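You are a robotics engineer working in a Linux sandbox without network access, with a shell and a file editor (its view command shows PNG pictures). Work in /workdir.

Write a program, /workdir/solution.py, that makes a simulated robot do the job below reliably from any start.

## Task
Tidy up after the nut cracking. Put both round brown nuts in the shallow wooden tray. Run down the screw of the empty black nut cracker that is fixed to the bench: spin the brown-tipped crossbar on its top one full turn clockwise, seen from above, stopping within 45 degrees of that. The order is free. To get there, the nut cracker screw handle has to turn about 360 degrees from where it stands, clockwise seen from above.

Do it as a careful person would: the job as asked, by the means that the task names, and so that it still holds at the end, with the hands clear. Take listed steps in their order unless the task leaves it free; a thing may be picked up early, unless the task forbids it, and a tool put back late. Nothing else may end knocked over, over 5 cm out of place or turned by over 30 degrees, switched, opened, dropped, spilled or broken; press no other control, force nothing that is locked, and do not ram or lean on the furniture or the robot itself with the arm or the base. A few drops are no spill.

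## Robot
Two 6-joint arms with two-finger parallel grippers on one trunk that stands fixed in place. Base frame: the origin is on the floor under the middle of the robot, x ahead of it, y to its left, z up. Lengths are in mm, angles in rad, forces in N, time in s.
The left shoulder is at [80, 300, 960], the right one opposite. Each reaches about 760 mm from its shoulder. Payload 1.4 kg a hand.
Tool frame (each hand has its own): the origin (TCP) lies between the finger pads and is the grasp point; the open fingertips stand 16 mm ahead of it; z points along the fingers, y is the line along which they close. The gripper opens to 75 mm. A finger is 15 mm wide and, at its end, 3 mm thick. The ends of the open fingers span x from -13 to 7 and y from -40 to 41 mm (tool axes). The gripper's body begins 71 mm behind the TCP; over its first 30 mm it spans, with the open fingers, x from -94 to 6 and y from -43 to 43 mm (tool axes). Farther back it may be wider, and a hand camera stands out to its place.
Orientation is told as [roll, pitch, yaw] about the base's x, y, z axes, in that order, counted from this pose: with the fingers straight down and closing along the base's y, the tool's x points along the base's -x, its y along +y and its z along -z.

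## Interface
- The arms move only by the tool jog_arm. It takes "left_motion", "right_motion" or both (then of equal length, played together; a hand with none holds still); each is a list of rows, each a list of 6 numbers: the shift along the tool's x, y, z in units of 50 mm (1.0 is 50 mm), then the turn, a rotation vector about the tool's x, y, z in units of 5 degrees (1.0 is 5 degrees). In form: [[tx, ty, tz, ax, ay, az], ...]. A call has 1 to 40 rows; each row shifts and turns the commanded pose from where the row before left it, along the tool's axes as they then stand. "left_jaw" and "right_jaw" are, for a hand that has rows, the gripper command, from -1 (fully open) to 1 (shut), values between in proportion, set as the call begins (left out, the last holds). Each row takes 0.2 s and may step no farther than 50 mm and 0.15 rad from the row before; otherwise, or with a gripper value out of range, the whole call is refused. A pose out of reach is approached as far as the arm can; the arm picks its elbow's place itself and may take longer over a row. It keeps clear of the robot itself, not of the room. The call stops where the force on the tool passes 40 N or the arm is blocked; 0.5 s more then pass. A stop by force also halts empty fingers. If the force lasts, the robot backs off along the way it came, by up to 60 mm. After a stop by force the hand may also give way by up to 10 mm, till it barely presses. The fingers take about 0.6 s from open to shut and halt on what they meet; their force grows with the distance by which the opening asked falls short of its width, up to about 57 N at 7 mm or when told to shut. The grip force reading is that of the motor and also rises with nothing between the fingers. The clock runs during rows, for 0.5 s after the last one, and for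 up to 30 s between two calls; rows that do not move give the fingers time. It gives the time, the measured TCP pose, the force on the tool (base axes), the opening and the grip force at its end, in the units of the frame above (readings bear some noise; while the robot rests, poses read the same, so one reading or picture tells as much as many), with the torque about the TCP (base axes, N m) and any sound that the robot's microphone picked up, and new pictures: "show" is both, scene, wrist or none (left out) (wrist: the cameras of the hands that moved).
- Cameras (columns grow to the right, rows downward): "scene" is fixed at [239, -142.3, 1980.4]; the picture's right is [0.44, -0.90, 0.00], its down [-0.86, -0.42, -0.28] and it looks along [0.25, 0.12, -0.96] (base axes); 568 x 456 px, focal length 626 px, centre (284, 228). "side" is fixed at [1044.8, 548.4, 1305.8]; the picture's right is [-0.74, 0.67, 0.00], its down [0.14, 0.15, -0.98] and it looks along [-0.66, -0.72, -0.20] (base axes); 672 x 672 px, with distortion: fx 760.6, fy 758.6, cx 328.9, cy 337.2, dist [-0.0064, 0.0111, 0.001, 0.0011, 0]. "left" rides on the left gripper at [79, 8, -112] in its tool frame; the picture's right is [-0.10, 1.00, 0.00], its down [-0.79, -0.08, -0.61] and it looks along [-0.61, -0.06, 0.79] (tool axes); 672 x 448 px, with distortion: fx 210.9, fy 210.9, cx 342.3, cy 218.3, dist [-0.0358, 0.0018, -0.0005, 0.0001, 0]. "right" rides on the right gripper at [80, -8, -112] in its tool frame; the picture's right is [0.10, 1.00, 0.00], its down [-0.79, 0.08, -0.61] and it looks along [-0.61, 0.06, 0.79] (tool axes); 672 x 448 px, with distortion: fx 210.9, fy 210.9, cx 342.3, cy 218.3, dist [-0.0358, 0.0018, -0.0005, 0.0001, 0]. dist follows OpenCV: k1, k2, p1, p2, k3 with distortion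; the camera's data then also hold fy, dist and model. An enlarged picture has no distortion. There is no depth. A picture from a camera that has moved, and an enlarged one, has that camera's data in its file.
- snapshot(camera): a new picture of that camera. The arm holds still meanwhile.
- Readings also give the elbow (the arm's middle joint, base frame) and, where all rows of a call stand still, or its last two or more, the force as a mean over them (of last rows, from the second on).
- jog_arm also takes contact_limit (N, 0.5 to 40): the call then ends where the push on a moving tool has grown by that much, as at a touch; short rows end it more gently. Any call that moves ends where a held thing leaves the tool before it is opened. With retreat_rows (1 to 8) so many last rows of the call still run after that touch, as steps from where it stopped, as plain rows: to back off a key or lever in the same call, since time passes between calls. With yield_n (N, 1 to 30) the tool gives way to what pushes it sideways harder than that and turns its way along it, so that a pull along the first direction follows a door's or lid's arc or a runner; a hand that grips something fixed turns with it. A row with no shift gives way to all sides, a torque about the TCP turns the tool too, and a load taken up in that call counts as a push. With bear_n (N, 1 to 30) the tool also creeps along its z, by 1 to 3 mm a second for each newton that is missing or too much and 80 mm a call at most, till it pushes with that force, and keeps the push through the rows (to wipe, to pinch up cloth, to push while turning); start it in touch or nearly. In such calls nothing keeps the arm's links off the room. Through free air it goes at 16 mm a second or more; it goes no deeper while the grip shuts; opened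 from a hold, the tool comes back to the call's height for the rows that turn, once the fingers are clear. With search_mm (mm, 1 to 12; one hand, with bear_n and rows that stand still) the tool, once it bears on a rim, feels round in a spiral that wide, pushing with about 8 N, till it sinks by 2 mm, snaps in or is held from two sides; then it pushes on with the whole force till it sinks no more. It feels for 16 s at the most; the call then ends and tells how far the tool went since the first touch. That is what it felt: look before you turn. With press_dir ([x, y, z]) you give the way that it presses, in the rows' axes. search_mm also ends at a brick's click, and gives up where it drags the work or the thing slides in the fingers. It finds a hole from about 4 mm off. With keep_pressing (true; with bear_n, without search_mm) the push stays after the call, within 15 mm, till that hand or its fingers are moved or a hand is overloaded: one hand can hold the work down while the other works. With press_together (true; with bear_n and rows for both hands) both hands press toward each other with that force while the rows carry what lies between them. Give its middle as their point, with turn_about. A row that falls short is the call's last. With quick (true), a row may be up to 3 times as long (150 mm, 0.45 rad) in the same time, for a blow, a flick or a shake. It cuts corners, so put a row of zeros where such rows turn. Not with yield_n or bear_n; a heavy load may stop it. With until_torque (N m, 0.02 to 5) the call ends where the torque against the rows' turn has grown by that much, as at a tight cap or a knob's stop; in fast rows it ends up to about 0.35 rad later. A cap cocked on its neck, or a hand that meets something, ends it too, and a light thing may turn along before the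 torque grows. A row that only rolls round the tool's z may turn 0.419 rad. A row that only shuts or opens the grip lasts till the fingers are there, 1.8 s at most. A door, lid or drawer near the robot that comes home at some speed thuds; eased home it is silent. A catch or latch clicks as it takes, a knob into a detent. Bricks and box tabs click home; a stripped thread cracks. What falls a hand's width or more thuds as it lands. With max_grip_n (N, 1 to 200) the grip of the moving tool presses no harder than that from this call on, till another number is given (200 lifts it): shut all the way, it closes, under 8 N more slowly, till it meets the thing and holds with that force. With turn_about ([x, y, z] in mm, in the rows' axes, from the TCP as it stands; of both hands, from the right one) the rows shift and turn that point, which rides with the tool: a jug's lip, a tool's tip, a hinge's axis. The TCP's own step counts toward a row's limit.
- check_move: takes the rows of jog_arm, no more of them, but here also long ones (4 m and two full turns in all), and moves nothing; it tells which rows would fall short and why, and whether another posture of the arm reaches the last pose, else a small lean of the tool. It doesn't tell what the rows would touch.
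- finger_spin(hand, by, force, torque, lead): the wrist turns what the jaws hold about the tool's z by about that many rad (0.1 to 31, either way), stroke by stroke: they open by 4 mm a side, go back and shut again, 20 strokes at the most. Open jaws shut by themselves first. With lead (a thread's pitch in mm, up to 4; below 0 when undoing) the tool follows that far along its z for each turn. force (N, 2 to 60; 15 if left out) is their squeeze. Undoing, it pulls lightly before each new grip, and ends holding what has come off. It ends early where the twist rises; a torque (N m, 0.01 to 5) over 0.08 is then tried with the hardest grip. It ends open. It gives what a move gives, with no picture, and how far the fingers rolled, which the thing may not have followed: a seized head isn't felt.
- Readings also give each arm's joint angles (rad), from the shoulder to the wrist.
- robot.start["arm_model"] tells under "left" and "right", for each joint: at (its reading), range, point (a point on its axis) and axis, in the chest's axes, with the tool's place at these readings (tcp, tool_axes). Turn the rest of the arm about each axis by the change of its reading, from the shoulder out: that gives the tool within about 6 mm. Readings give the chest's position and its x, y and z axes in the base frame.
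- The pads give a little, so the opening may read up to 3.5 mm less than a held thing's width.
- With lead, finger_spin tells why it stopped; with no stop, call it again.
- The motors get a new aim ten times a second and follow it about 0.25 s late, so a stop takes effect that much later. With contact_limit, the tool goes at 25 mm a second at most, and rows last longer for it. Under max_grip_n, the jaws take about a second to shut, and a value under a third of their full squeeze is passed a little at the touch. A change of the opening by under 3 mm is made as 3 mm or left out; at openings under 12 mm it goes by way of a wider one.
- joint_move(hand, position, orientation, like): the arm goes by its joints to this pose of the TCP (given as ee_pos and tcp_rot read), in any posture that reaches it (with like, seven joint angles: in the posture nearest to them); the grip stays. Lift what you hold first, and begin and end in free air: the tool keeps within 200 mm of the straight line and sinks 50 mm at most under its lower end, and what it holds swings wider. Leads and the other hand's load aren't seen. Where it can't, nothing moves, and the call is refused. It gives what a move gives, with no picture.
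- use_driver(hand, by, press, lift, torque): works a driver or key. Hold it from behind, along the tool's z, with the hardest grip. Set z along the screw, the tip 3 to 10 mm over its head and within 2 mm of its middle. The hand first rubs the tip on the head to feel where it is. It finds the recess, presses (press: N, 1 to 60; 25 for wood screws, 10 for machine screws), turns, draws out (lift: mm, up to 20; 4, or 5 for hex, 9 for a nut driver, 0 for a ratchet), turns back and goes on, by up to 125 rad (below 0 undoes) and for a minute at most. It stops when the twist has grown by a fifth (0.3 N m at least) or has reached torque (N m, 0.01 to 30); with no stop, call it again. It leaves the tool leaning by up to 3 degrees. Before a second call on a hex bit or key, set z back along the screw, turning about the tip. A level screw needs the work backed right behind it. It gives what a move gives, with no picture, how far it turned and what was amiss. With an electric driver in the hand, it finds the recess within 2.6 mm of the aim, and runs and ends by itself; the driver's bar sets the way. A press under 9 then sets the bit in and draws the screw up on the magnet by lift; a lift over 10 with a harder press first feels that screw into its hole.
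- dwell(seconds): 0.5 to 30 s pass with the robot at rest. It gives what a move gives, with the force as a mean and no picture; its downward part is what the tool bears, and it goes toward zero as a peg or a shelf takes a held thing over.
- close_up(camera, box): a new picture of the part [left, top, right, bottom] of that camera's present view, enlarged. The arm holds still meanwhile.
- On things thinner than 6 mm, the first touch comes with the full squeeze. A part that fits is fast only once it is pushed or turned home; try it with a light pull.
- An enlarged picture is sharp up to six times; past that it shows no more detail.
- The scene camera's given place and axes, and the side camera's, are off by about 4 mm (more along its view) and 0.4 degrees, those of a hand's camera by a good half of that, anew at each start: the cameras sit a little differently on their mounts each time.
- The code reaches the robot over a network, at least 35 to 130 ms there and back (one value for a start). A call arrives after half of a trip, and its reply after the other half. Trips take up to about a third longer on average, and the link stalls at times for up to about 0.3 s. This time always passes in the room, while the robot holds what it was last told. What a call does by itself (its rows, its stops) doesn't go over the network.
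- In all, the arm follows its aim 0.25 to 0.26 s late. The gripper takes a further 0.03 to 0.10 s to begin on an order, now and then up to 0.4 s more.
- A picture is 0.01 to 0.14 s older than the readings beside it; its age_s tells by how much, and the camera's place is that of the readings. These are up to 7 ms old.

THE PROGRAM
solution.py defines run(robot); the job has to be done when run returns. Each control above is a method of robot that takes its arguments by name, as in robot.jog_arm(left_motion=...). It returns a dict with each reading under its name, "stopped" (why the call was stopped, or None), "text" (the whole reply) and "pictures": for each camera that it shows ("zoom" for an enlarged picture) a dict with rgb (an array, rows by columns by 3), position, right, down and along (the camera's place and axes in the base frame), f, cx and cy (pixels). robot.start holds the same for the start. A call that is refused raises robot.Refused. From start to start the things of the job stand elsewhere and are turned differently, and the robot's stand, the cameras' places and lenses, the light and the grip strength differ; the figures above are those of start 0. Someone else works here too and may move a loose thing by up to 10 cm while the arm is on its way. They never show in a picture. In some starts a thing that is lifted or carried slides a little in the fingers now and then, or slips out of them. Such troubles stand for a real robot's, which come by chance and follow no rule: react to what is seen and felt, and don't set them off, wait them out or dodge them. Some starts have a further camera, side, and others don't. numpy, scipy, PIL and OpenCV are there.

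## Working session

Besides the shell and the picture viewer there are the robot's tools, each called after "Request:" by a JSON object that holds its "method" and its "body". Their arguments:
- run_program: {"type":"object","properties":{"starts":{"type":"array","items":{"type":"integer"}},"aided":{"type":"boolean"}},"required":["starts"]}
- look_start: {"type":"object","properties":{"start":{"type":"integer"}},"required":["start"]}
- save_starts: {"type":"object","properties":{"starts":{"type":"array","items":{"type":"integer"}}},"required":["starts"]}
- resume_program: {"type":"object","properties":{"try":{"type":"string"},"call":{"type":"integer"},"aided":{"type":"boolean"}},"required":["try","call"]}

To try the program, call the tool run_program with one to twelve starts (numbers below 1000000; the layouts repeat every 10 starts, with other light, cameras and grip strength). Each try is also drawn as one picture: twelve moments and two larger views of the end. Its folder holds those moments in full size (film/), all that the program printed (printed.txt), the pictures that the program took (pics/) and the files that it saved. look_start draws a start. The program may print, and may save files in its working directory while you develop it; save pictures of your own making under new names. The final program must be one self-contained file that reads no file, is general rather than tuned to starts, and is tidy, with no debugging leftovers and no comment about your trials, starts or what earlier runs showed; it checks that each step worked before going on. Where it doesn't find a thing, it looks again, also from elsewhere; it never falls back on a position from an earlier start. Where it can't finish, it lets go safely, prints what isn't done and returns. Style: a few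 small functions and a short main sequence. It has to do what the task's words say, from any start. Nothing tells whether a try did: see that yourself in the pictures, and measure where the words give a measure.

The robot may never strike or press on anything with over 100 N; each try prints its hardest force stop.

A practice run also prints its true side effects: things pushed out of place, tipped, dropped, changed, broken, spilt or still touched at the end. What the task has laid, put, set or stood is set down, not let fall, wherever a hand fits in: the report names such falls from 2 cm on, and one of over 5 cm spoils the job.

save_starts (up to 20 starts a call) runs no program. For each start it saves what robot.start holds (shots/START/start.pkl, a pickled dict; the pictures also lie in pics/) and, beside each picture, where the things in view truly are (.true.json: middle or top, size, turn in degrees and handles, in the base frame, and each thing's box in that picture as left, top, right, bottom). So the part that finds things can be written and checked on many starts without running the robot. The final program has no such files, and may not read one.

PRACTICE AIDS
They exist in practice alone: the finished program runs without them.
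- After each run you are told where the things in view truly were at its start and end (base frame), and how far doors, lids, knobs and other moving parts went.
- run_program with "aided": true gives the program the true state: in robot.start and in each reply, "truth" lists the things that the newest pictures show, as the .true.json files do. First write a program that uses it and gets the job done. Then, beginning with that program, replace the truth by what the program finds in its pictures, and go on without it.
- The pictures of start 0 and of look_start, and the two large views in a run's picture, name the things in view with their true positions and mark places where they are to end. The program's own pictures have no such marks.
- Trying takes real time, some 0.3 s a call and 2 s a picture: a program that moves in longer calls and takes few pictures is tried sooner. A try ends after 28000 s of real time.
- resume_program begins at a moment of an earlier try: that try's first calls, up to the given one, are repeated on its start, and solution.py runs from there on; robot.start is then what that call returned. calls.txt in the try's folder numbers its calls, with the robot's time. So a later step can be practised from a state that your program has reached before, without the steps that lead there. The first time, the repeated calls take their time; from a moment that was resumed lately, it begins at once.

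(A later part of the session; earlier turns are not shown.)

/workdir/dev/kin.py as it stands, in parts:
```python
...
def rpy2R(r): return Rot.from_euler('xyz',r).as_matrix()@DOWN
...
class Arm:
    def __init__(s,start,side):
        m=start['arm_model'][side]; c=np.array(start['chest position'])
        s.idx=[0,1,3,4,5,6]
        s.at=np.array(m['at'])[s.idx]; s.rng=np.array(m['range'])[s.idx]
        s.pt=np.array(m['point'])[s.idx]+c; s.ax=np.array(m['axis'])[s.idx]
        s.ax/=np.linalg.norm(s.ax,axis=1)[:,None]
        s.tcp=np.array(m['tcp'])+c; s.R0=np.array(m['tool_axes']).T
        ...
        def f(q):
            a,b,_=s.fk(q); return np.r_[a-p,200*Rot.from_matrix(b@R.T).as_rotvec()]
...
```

View /workdir/runs/002_start0/film.png

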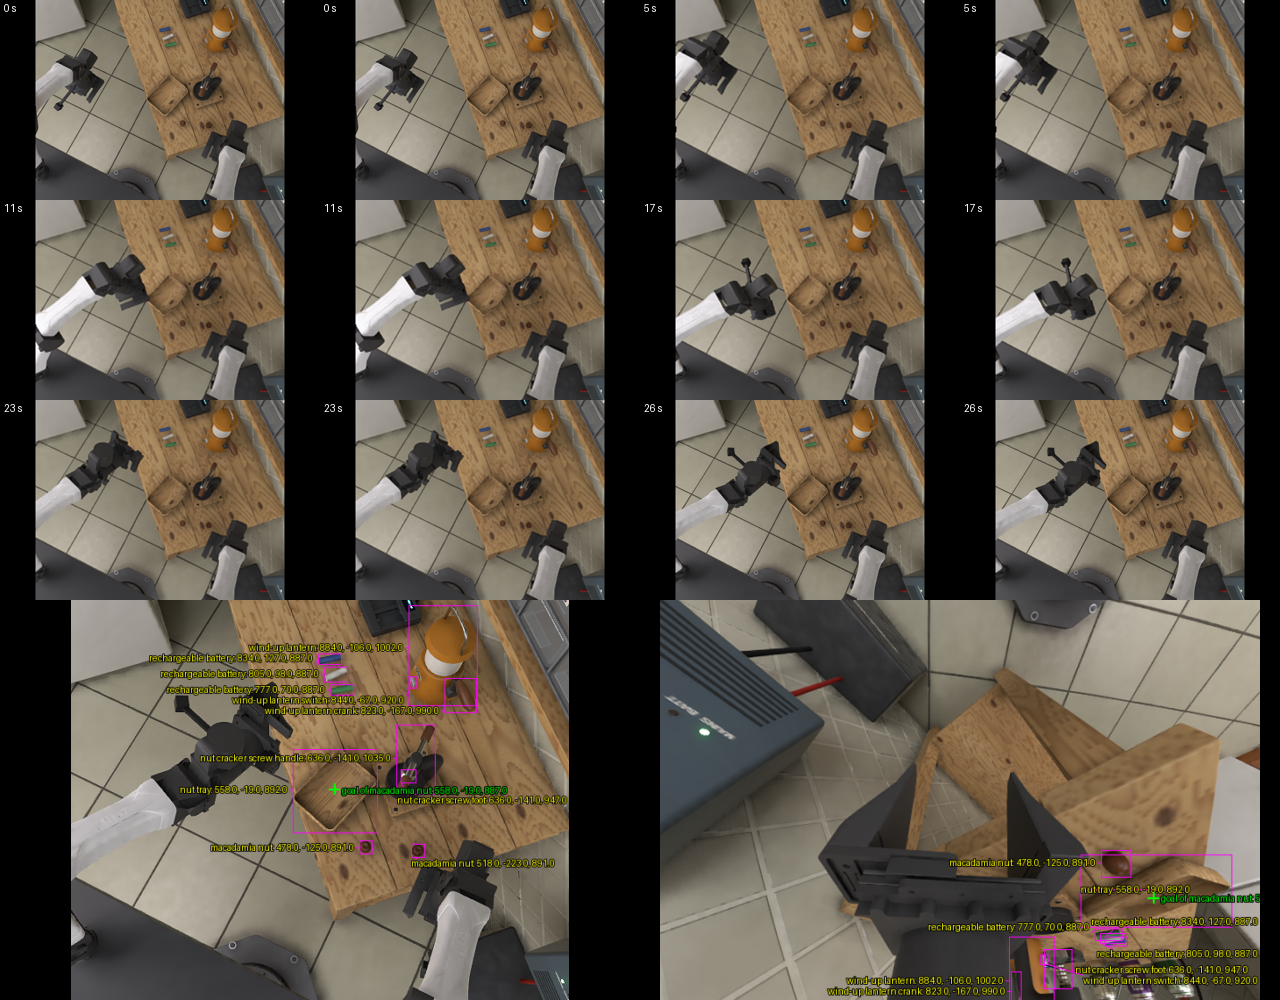

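```bash
cd /workdir; cat > dev/mosaic.py <<'E'
import sys
from PIL import Image, ImageDraw
def mosaic(files,out,cols=3,w=560,labels=None):
    ims=[Image.open(f).convert('RGB') if isinstance(f,str) else Image.fromarray(f) for f in files]
    ims=[i.resize((w,int(i.height*w/i.width)),Image.LANCZOS) for i in ims]
    h=max(i.height for i in ims); rows=-(-len(ims)//cols)
    W=Image.new('RGB',(w*cols,h*rows))
    for k,i in enumerate(ims):
        ImageDraw.Draw(i).text((3,3),str(labels[k]) if labels else ('/'.join(files[k].split('/')[-3::2]) if isinstance(files[k],str) else str(k)),fill=(255,255,0))
        W.paste(i,(k%cols*w,k//cols*h))
    W.save(out)
if __name__=='__main__':
    mosaic(sys.argv[4:],sys.argv[1],int(sys.argv[2]),int(sys.argv[3]))
E
P=runs/002_start0/pics; python3 dev/mosaic.py pics/m0.png 3 560 $P/00[1-5]_zoom.png $P/023_left.png; python3 dev/mosaic.py pics/m1.png 3 560 $P/{020,024,029,033,038,042}_zoom.png
```

```text
(no output)
```

View /workdir/pics/m0.png

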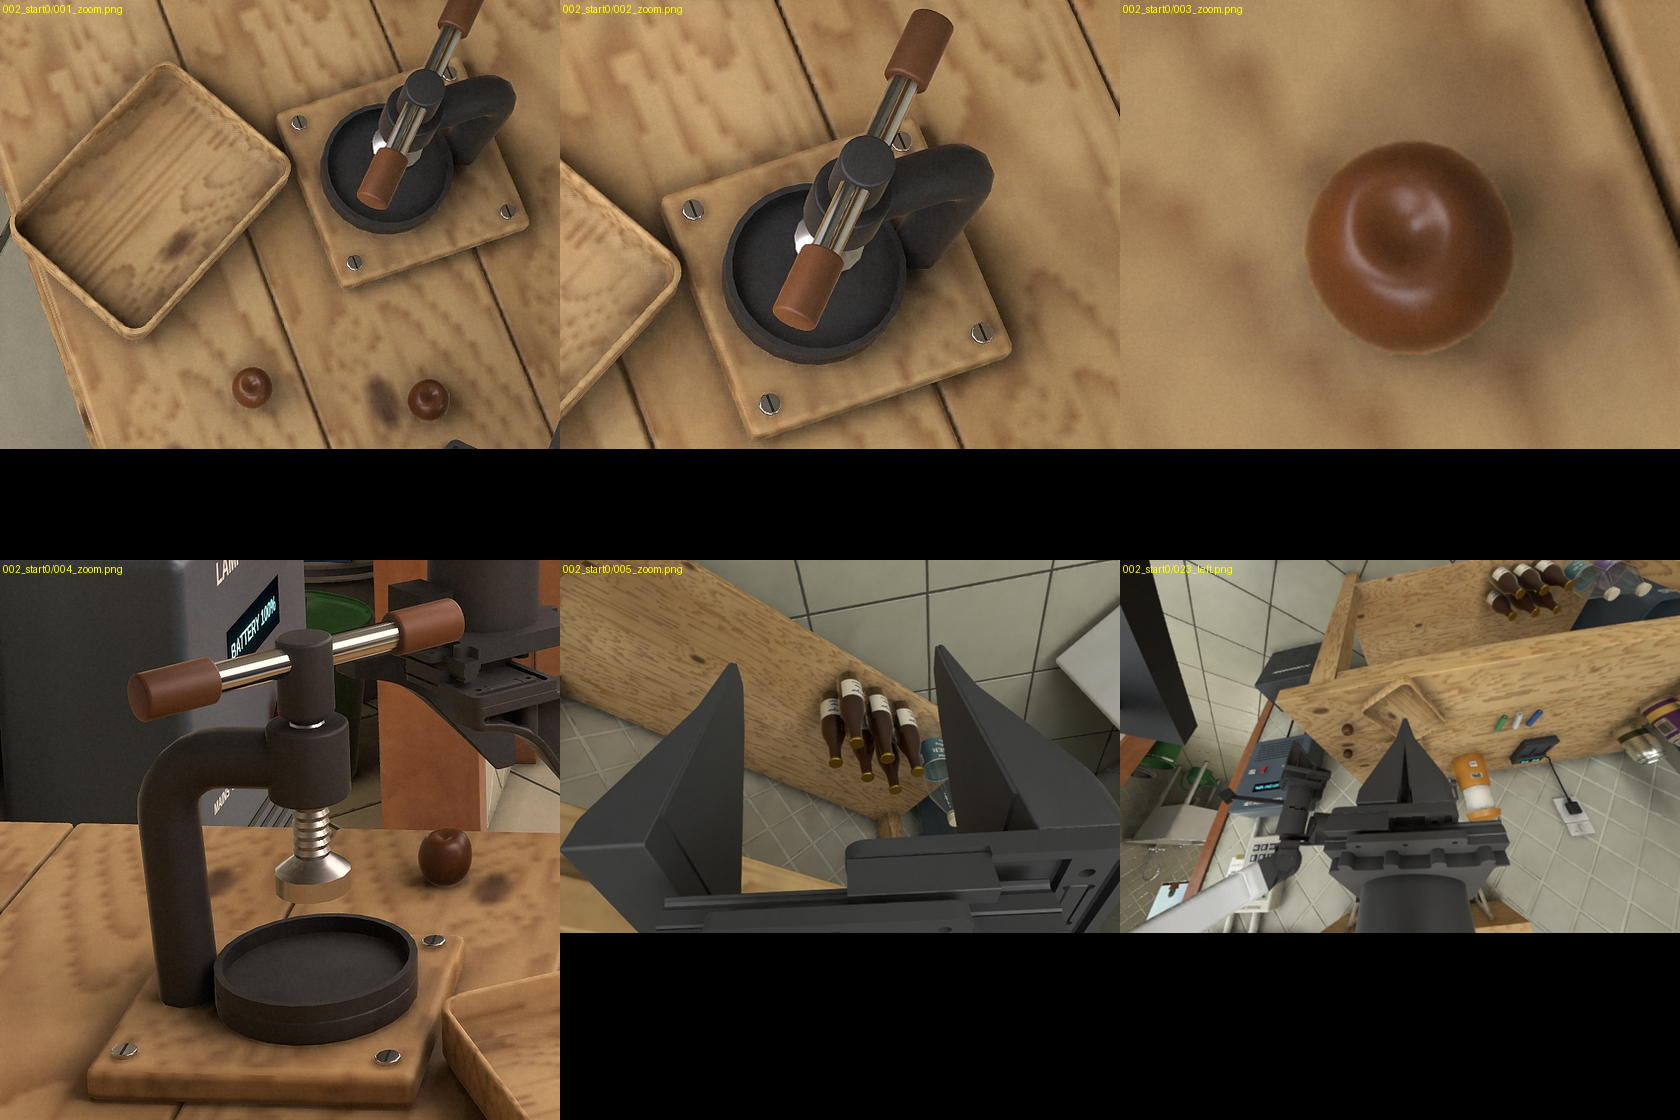

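View /workdir/pics/m1.png

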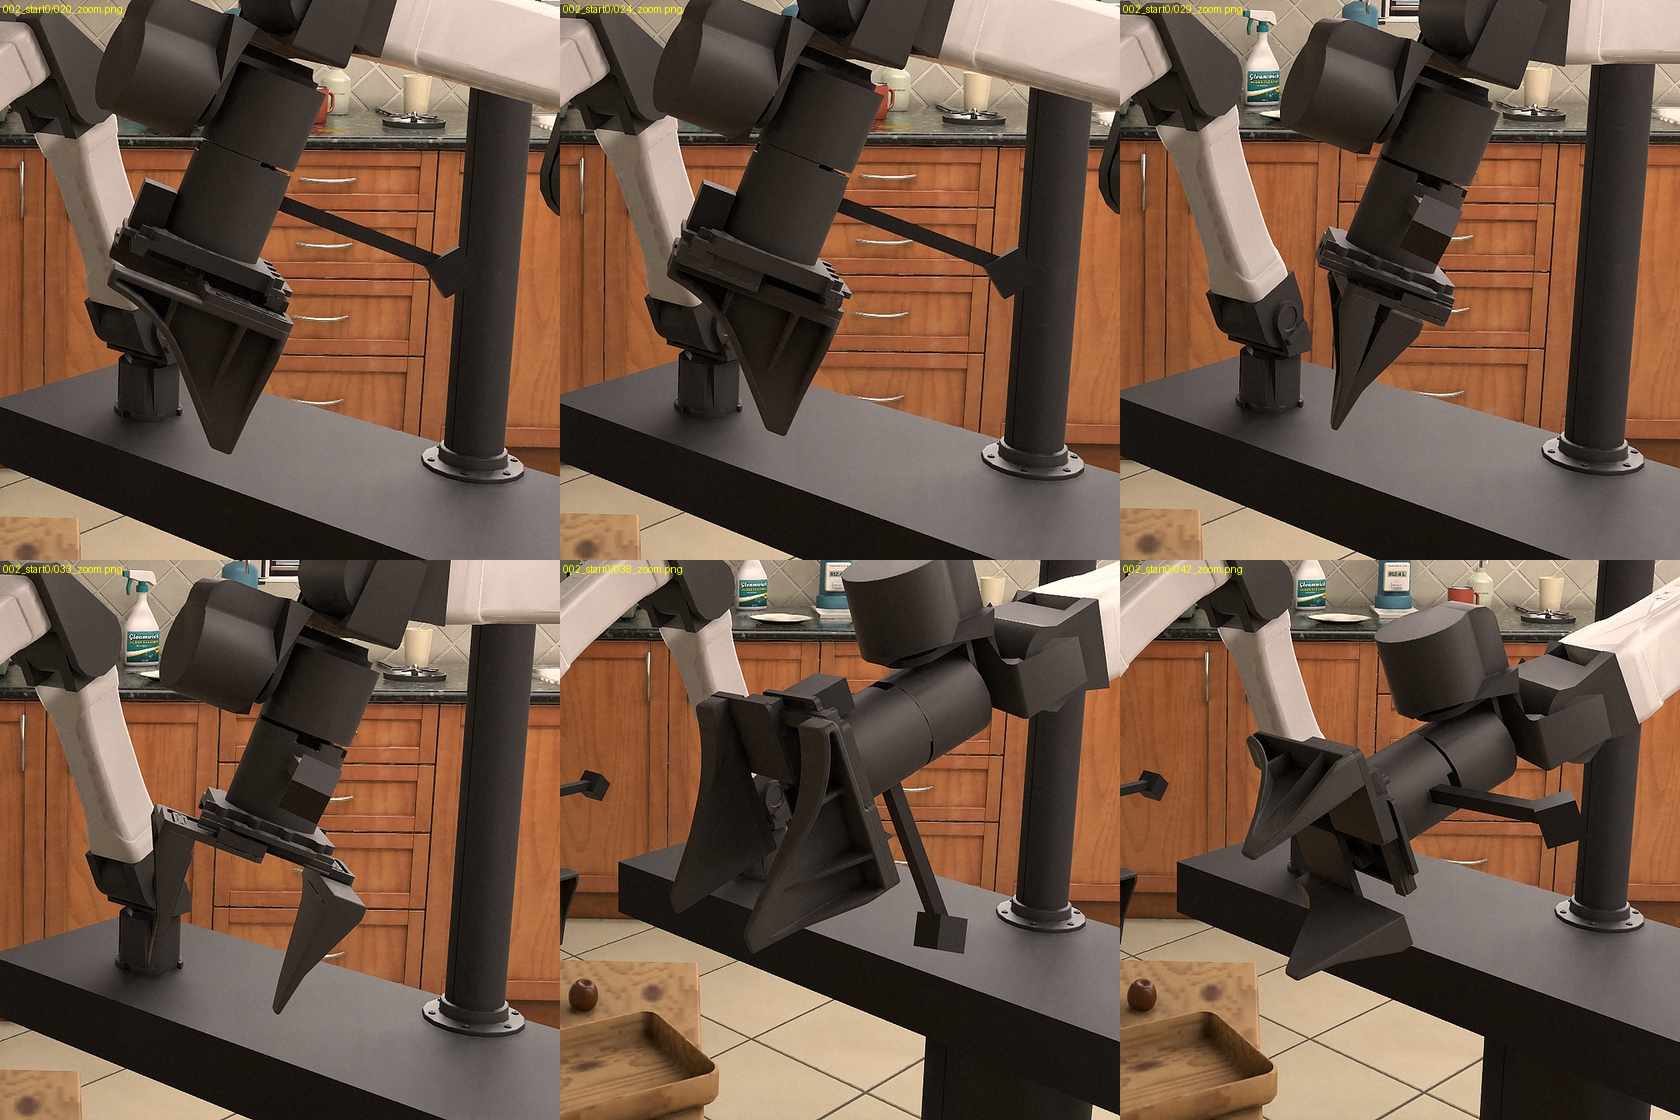

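```bash
cd /workdir/dev; cat > util.py <<'E'
import numpy as np, json, cv2
from PIL import Image
from kin import *
def load(f):
    c=json.load(open(f[:-4]+'.json')); c={k:(np.array(v) if isinstance(v,list) else v) for k,v in c.items()}
    c['rgb']=np.array(Image.open(f).convert('RGB')); return c
def proj(c,P):
    v=np.asarray(P,float)-c['position']; z=v@c['along']; x=v@c['right']/z; y=v@c['down']/z
    if 'dist' in c:
        k1,k2,p1,p2,k3=c['dist']; r=x*x+y*y; s=1+k1*r+k2*r*r+k3*r**3
        x,y=x*s+2*p1*x*y+p2*(r+2*x*x),y*s+p1*(r+2*y*y)+2*p2*x*y
    return np.stack([c['cx']+c['f']*x,c['cy']+c.get('fy',c['f'])*y],-1)
def rect(c,o,a,b,ra,rb,s=4,grid=10):
    A,B=np.meshgrid(np.arange(ra[0],ra[1],1/s),np.arange(rb[0],rb[1],1/s))
    uv=proj(c,np.array(o)+A[...,None]*np.array(a)+B[...,None]*np.array(b)).astype(np.float32)
    im=cv2.remap(c['rgb'],uv[...,0]-.5,uv[...,1]-.5,cv2.INTER_CUBIC)
    im=(255*(im/255.)**.6).astype(np.uint8)
    if grid:
        ov=im.copy()
        for x in range(int(np.ceil(ra[0]/grid))*grid,ra[1],grid):
            cv2.line(ov,(int((x-ra[0])*s),0),(int((x-ra[0])*s),9999),(0,255,255),1)
        for y in range(int(np.ceil(rb[0]/grid))*grid,rb[1],grid):
            cv2.line(ov,(0,int((y-rb[0])*s)),(9999,int((y-rb[0])*s)),(0,255,255),1)
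        im=cv2.addWeighted(im,.75,ov,.25,0)
        for x in range(int(np.ceil(ra[0]/grid/2))*grid*2,ra[1],2*grid): cv2.putText(im,str(x),(int((x-ra[0])*s)-8,12),0,.4,(255,255,0))
        for y in range(int(np.ceil(rb[0]/grid/2))*grid*2,rb[1],2*grid): cv2.putText(im,str(y),(0,int((y-rb[0])*s)+4),0,.4,(255,255,0))
    return im
E
python3 - <<'E'
from util import *
P='../runs/002_start0/pics/'
R=rpy2R([-0.002,-0.351,-0.786]);p=[449.8,99.3,1049.4]
a=rect(load(P+'024_zoom.png'),p,R[:,0],R[:,2],(-130,110),(-220,30),3.4)
R=rpy2R([0.342,-0.012,-2.349]);p=[451.0,100.4,1047.3]
b=rect(load(P+'029_zoom.png'),p,R[:,1],R[:,2],(-120,120),(-220,30),3.4)
Image.fromarray(np.hstack([a,b])).save('../pics/m0.png')
h=np.radians(-45)
a=rect(load(P+'004_zoom.png'),[636,-141,880],[np.cos(h),np.sin(h),0],[0,0,-1],(-80,100),(-190,20),4)
c=load(P+'002_zoom.png')
b=rect(c,[636,-141,1037],[1,0,0],[0,-1,0],(-80,80),(-30,30),4)
d=rect(c,[636,-141,890],[np.cos(h),np.sin(h),0],[np.sin(h),-np.cos(h),0],(-70,90),(-75,75),4)
Image.fromarray(np.hstack([a,np.vstack([b,d])])).save('../pics/m1.png')
E
```

```text
(no output)
```

View /workdir/pics/m0.png

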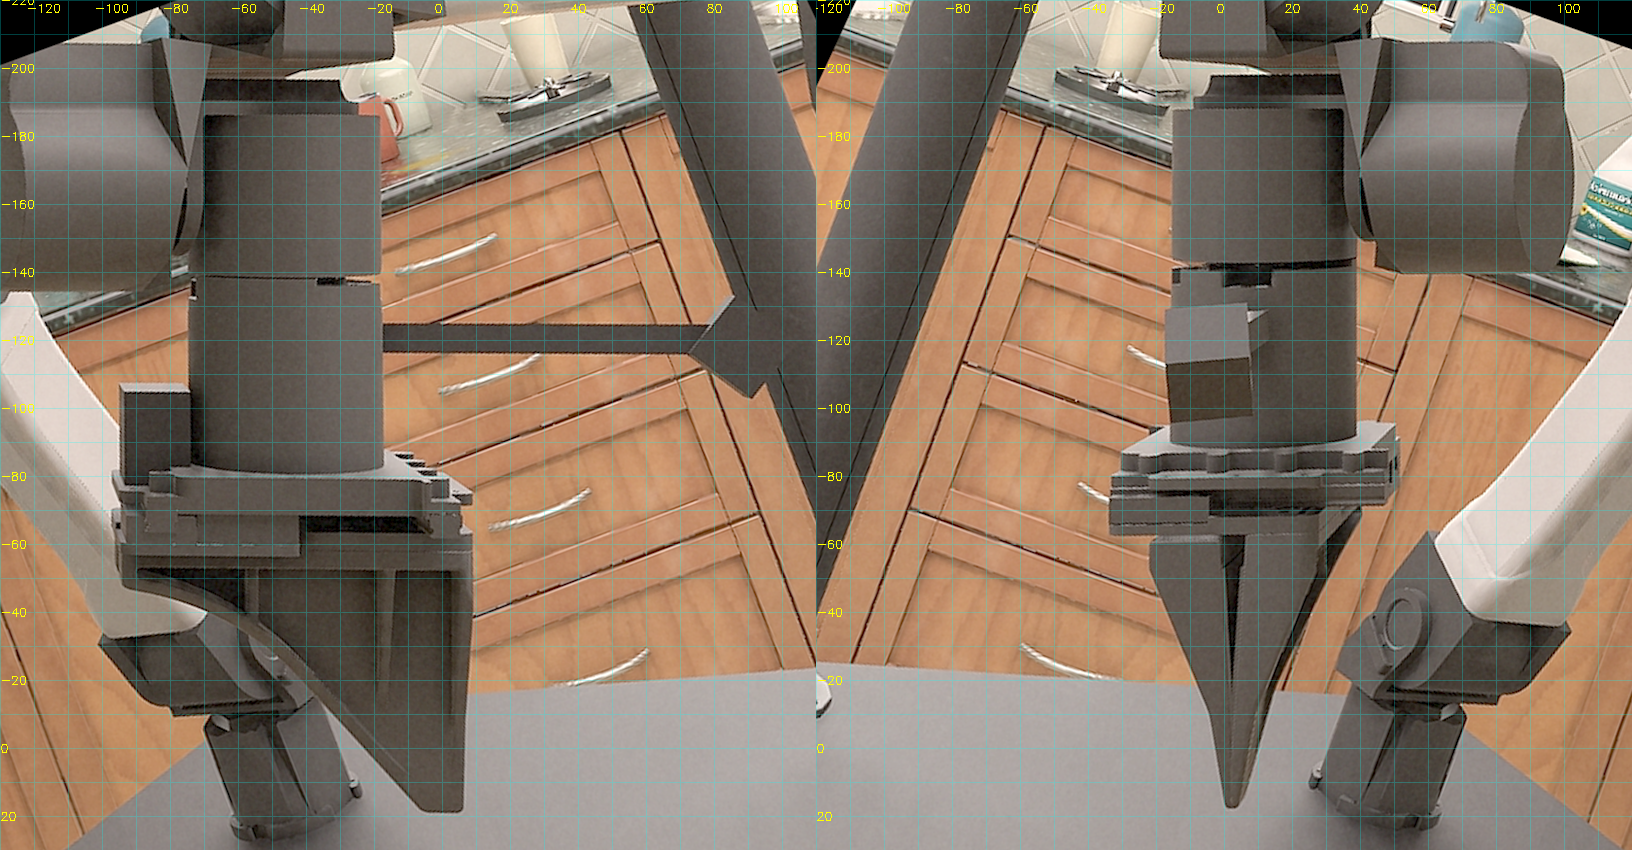

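View /workdir/pics/m1.png

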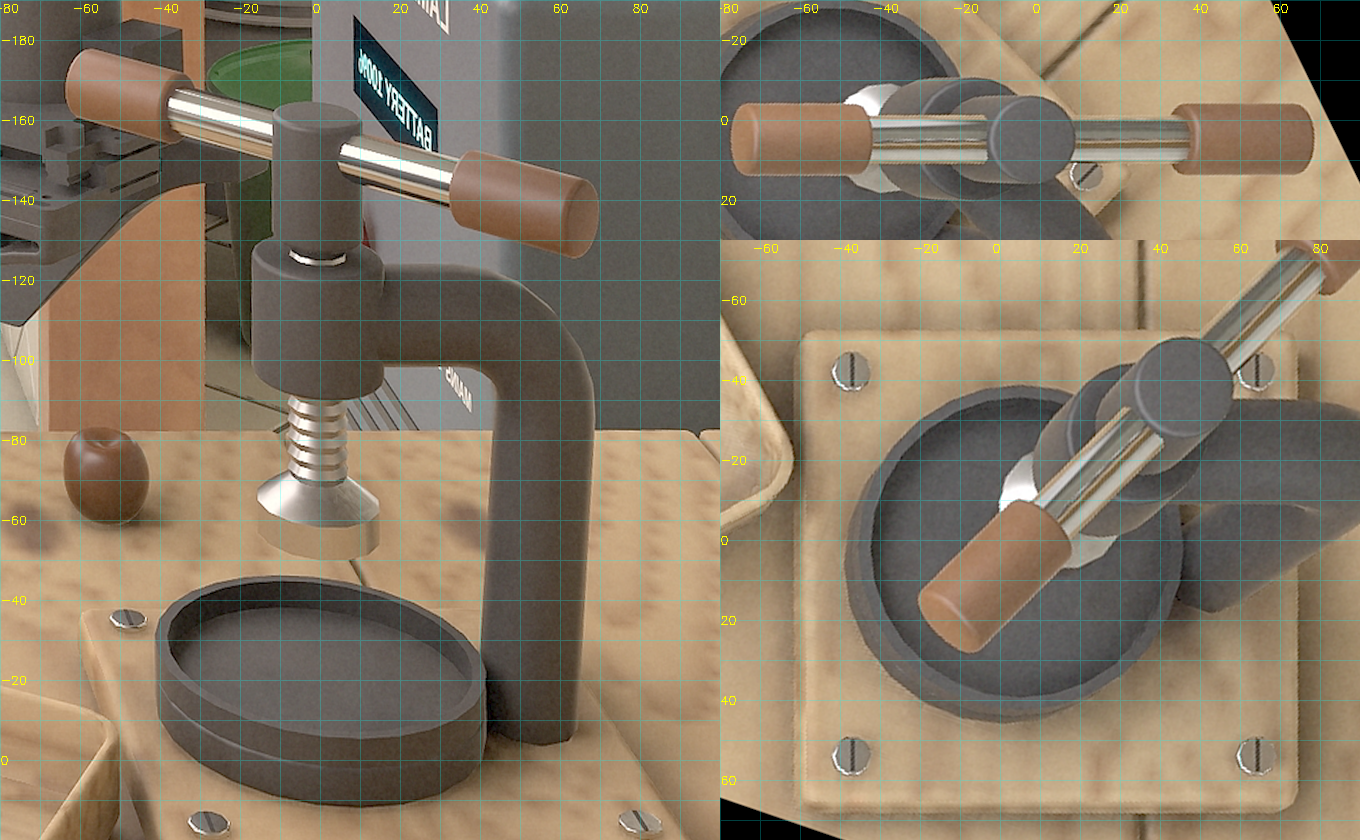

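Request:
{"method": "save_starts", "body": {"starts": [20,21,22,23,24,25,26,27,28,29,30,31,32,33,34,35,36,37,38,39]}}

```text
shots/20: start.pkl, pics/000_scene.true.json, pics/000_right.true.json, pics/000_left.true.json, pics/000_side.true.json
shots/21: start.pkl, pics/000_scene.true.json, pics/000_right.true.json, pics/000_left.true.json, pics/000_side.true.json
shots/22: start.pkl, pics/000_scene.true.json, pics/000_right.true.json, pics/000_left.true.json, pics/000_side.true.json
shots/23: start.pkl, pics/000_scene.true.json, pics/000_right.true.json, pics/000_left.true.json, pics/000_side.true.json
shots/24: start.pkl, pics/000_scene.true.json, pics/000_right.true.json, pics/000_left.true.json, pics/000_side.true.json
shots/25: start.pkl, pics/000_scene.true.json, pics/000_right.true.json, pics/000_left.true.json, pics/000_side.true.json
shots/26: start.pkl, pics/000_scene.true.json, pics/000_right.true.json, pics/000_left.true.json, pics/000_side.true.json
shots/27: start.pkl, pics/000_scene.true.json, pics/000_right.true.json, pics/000_left.true.json, pics/000_side.true.json
shots/28: start.pkl, pics/000_scene.true.json, pics/000_right.true.json, pics/000_left.true.json, pics/000_side.true.json
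shots/29: start.pkl, pics/000_scene.true.json, pics/000_right.true.json, pics/000_left.true.json, pics/000_side.true.json
shots/30: start.pkl, pics/000_scene.true.json, pics/000_right.true.json, pics/000_left.true.json, pics/000_side.true.json
shots/31: start.pkl, pics/000_scene.true.json, pics/000_right.true.json, pics/000_left.true.json, pics/000_side.true.json
shots/32: start.pkl, pics/000_scene.true.json, pics/000_right.true.json, pics/000_left.true.json, pics/000_side.true.json
shots/33: start.pkl, pics/000_scene.true.json, pics/000_right.true.json, pics/000_left.true.json, pics/000_side.true.json
shots/34: start.pkl, pics/000_scene.true.json, pics/000_right.true.json, pics/000_left.true.json, pics/000_side.true.json
shots/35: start.pkl, pics/000_scene.true.json, pics/000_right.true.json, pics/000_left.true.json, pics/000_side.true.json
shots/36: start.pkl, pics/000_scene.true.json, pics/000_right.true.json, pics/000_left.true.json, pics/000_side.true.json
shots/37: start.pkl, pics/000_scene.true.json, pics/000_right.true.json, pics/000_left.true.json, pics/000_side.true.json
shots/38: start.pkl, pics/000_scene.true.json, pics/000_right.true.json, pics/000_left.true.json, pics/000_side.true.json
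shots/39: start.pkl, pics/000_scene.true.json, pics/000_right.true.json, pics/000_left.true.json, pics/000_side.true.json
```

Request:
{"method": "save_starts", "body": {"starts": [40,41,42,43,44,45,46,47,48,49,50,51,52,53,54,55,56,57,58,59]}}

```text
shots/40: start.pkl, pics/000_scene.true.json, pics/000_right.true.json, pics/000_left.true.json, pics/000_side.true.json
shots/41: start.pkl, pics/000_scene.true.json, pics/000_right.true.json, pics/000_left.true.json, pics/000_side.true.json
shots/42: start.pkl, pics/000_scene.true.json, pics/000_right.true.json, pics/000_left.true.json, pics/000_side.true.json
shots/43: start.pkl, pics/000_scene.true.json, pics/000_right.true.json, pics/000_left.true.json, pics/000_side.true.json
shots/44: start.pkl, pics/000_scene.true.json, pics/000_right.true.json, pics/000_left.true.json, pics/000_side.true.json
shots/45: start.pkl, pics/000_scene.true.json, pics/000_right.true.json, pics/000_left.true.json, pics/000_side.true.json
shots/46: start.pkl, pics/000_scene.true.json, pics/000_right.true.json, pics/000_left.true.json, pics/000_side.true.json
shots/47: start.pkl, pics/000_scene.true.json, pics/000_right.true.json, pics/000_left.true.json, pics/000_side.true.json
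shots/48: start.pkl, pics/000_scene.true.json, pics/000_right.true.json, pics/000_left.true.json, pics/000_side.true.json
shots/49: start.pkl, pics/000_scene.true.json, pics/000_right.true.json, pics/000_left.true.json, pics/000_side.true.json
shots/50: start.pkl, pics/000_scene.true.json, pics/000_right.true.json, pics/000_left.true.json, pics/000_side.true.json
shots/51: start.pkl, pics/000_scene.true.json, pics/000_right.true.json, pics/000_left.true.json, pics/000_side.true.json
shots/52: start.pkl, pics/000_scene.true.json, pics/000_right.true.json, pics/000_left.true.json, pics/000_side.true.json
shots/53: start.pkl, pics/000_scene.true.json, pics/000_right.true.json, pics/000_left.true.json, pics/000_side.true.json
shots/54: start.pkl, pics/000_scene.true.json, pics/000_right.true.json, pics/000_left.true.json, pics/000_side.true.json
shots/55: start.pkl, pics/000_scene.true.json, pics/000_right.true.json, pics/000_left.true.json, pics/000_side.true.json
shots/56: start.pkl, pics/000_scene.true.json, pics/000_right.true.json, pics/000_left.true.json, pics/000_side.true.json
shots/57: start.pkl, pics/000_scene.true.json, pics/000_right.true.json, pics/000_left.true.json, pics/000_side.true.json
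shots/58: start.pkl, pics/000_scene.true.json, pics/000_right.true.json, pics/000_left.true.json, pics/000_side.true.json
shots/59: start.pkl, pics/000_scene.true.json, pics/000_right.true.json, pics/000_left.true.json, pics/000_side.true.json
```

Request:
{"method": "save_starts", "body": {"starts": [60,61,62,63,64,65,66,67,68,69,70,71,72,73,74,75,76,77,78,79]}}

```text
shots/60: start.pkl, pics/000_scene.true.json, pics/000_right.true.json, pics/000_left.true.json, pics/000_side.true.json
shots/61: start.pkl, pics/000_scene.true.json, pics/000_right.true.json, pics/000_left.true.json, pics/000_side.true.json
shots/62: start.pkl, pics/000_scene.true.json, pics/000_right.true.json, pics/000_left.true.json, pics/000_side.true.json
shots/63: start.pkl, pics/000_scene.true.json, pics/000_right.true.json, pics/000_left.true.json, pics/000_side.true.json
shots/64: start.pkl, pics/000_scene.true.json, pics/000_right.true.json, pics/000_left.true.json, pics/000_side.true.json
shots/65: start.pkl, pics/000_scene.true.json, pics/000_right.true.json, pics/000_left.true.json, pics/000_side.true.json
shots/66: start.pkl, pics/000_scene.true.json, pics/000_right.true.json, pics/000_left.true.json, pics/000_side.true.json
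shots/67: start.pkl, pics/000_scene.true.json, pics/000_right.true.json, pics/000_left.true.json, pics/000_side.true.json
shots/68: start.pkl, pics/000_scene.true.json, pics/000_right.true.json, pics/000_left.true.json, pics/000_side.true.json
shots/69: start.pkl, pics/000_scene.true.json, pics/000_right.true.json, pics/000_left.true.json, pics/000_side.true.json
shots/70: start.pkl, pics/000_scene.true.json, pics/000_right.true.json, pics/000_left.true.json, pics/000_side.true.json
shots/71: start.pkl, pics/000_scene.true.json, pics/000_right.true.json, pics/000_left.true.json, pics/000_side.true.json
shots/72: start.pkl, pics/000_scene.true.json, pics/000_right.true.json, pics/000_left.true.json, pics/000_side.true.json
shots/73: start.pkl, pics/000_scene.true.json, pics/000_right.true.json, pics/000_left.true.json, pics/000_side.true.json
shots/74: start.pkl, pics/000_scene.true.json, pics/000_right.true.json, pics/000_left.true.json, pics/000_side.true.json
shots/75: start.pkl, pics/000_scene.true.json, pics/000_right.true.json, pics/000_left.true.json, pics/000_side.true.json
shots/76: start.pkl, pics/000_scene.true.json, pics/000_right.true.json, pics/000_left.true.json, pics/000_side.true.json
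shots/77: start.pkl, pics/000_scene.true.json, pics/000_right.true.json, pics/000_left.true.json, pics/000_side.true.json
shots/78: start.pkl, pics/000_scene.true.json, pics/000_right.true.json, pics/000_left.true.json, pics/000_side.true.json
shots/79: start.pkl, pics/000_scene.true.json, pics/000_right.true.json, pics/000_left.true.json, pics/000_side.true.json
```

```bash
cd /workdir; python3 dev/mosaic.py pics/m0.png 6 300 $(for s in $(seq 12 47); do echo shots/$s/pics/000_scene.png; done); python3 dev/mosaic.py pics/m1.png 6 300 $(for s in $(seq 48 79); do echo shots/$s/pics/000_scene.png; done); ls shots/*/pics/000_side.png | wc -l
```

```text
80
```

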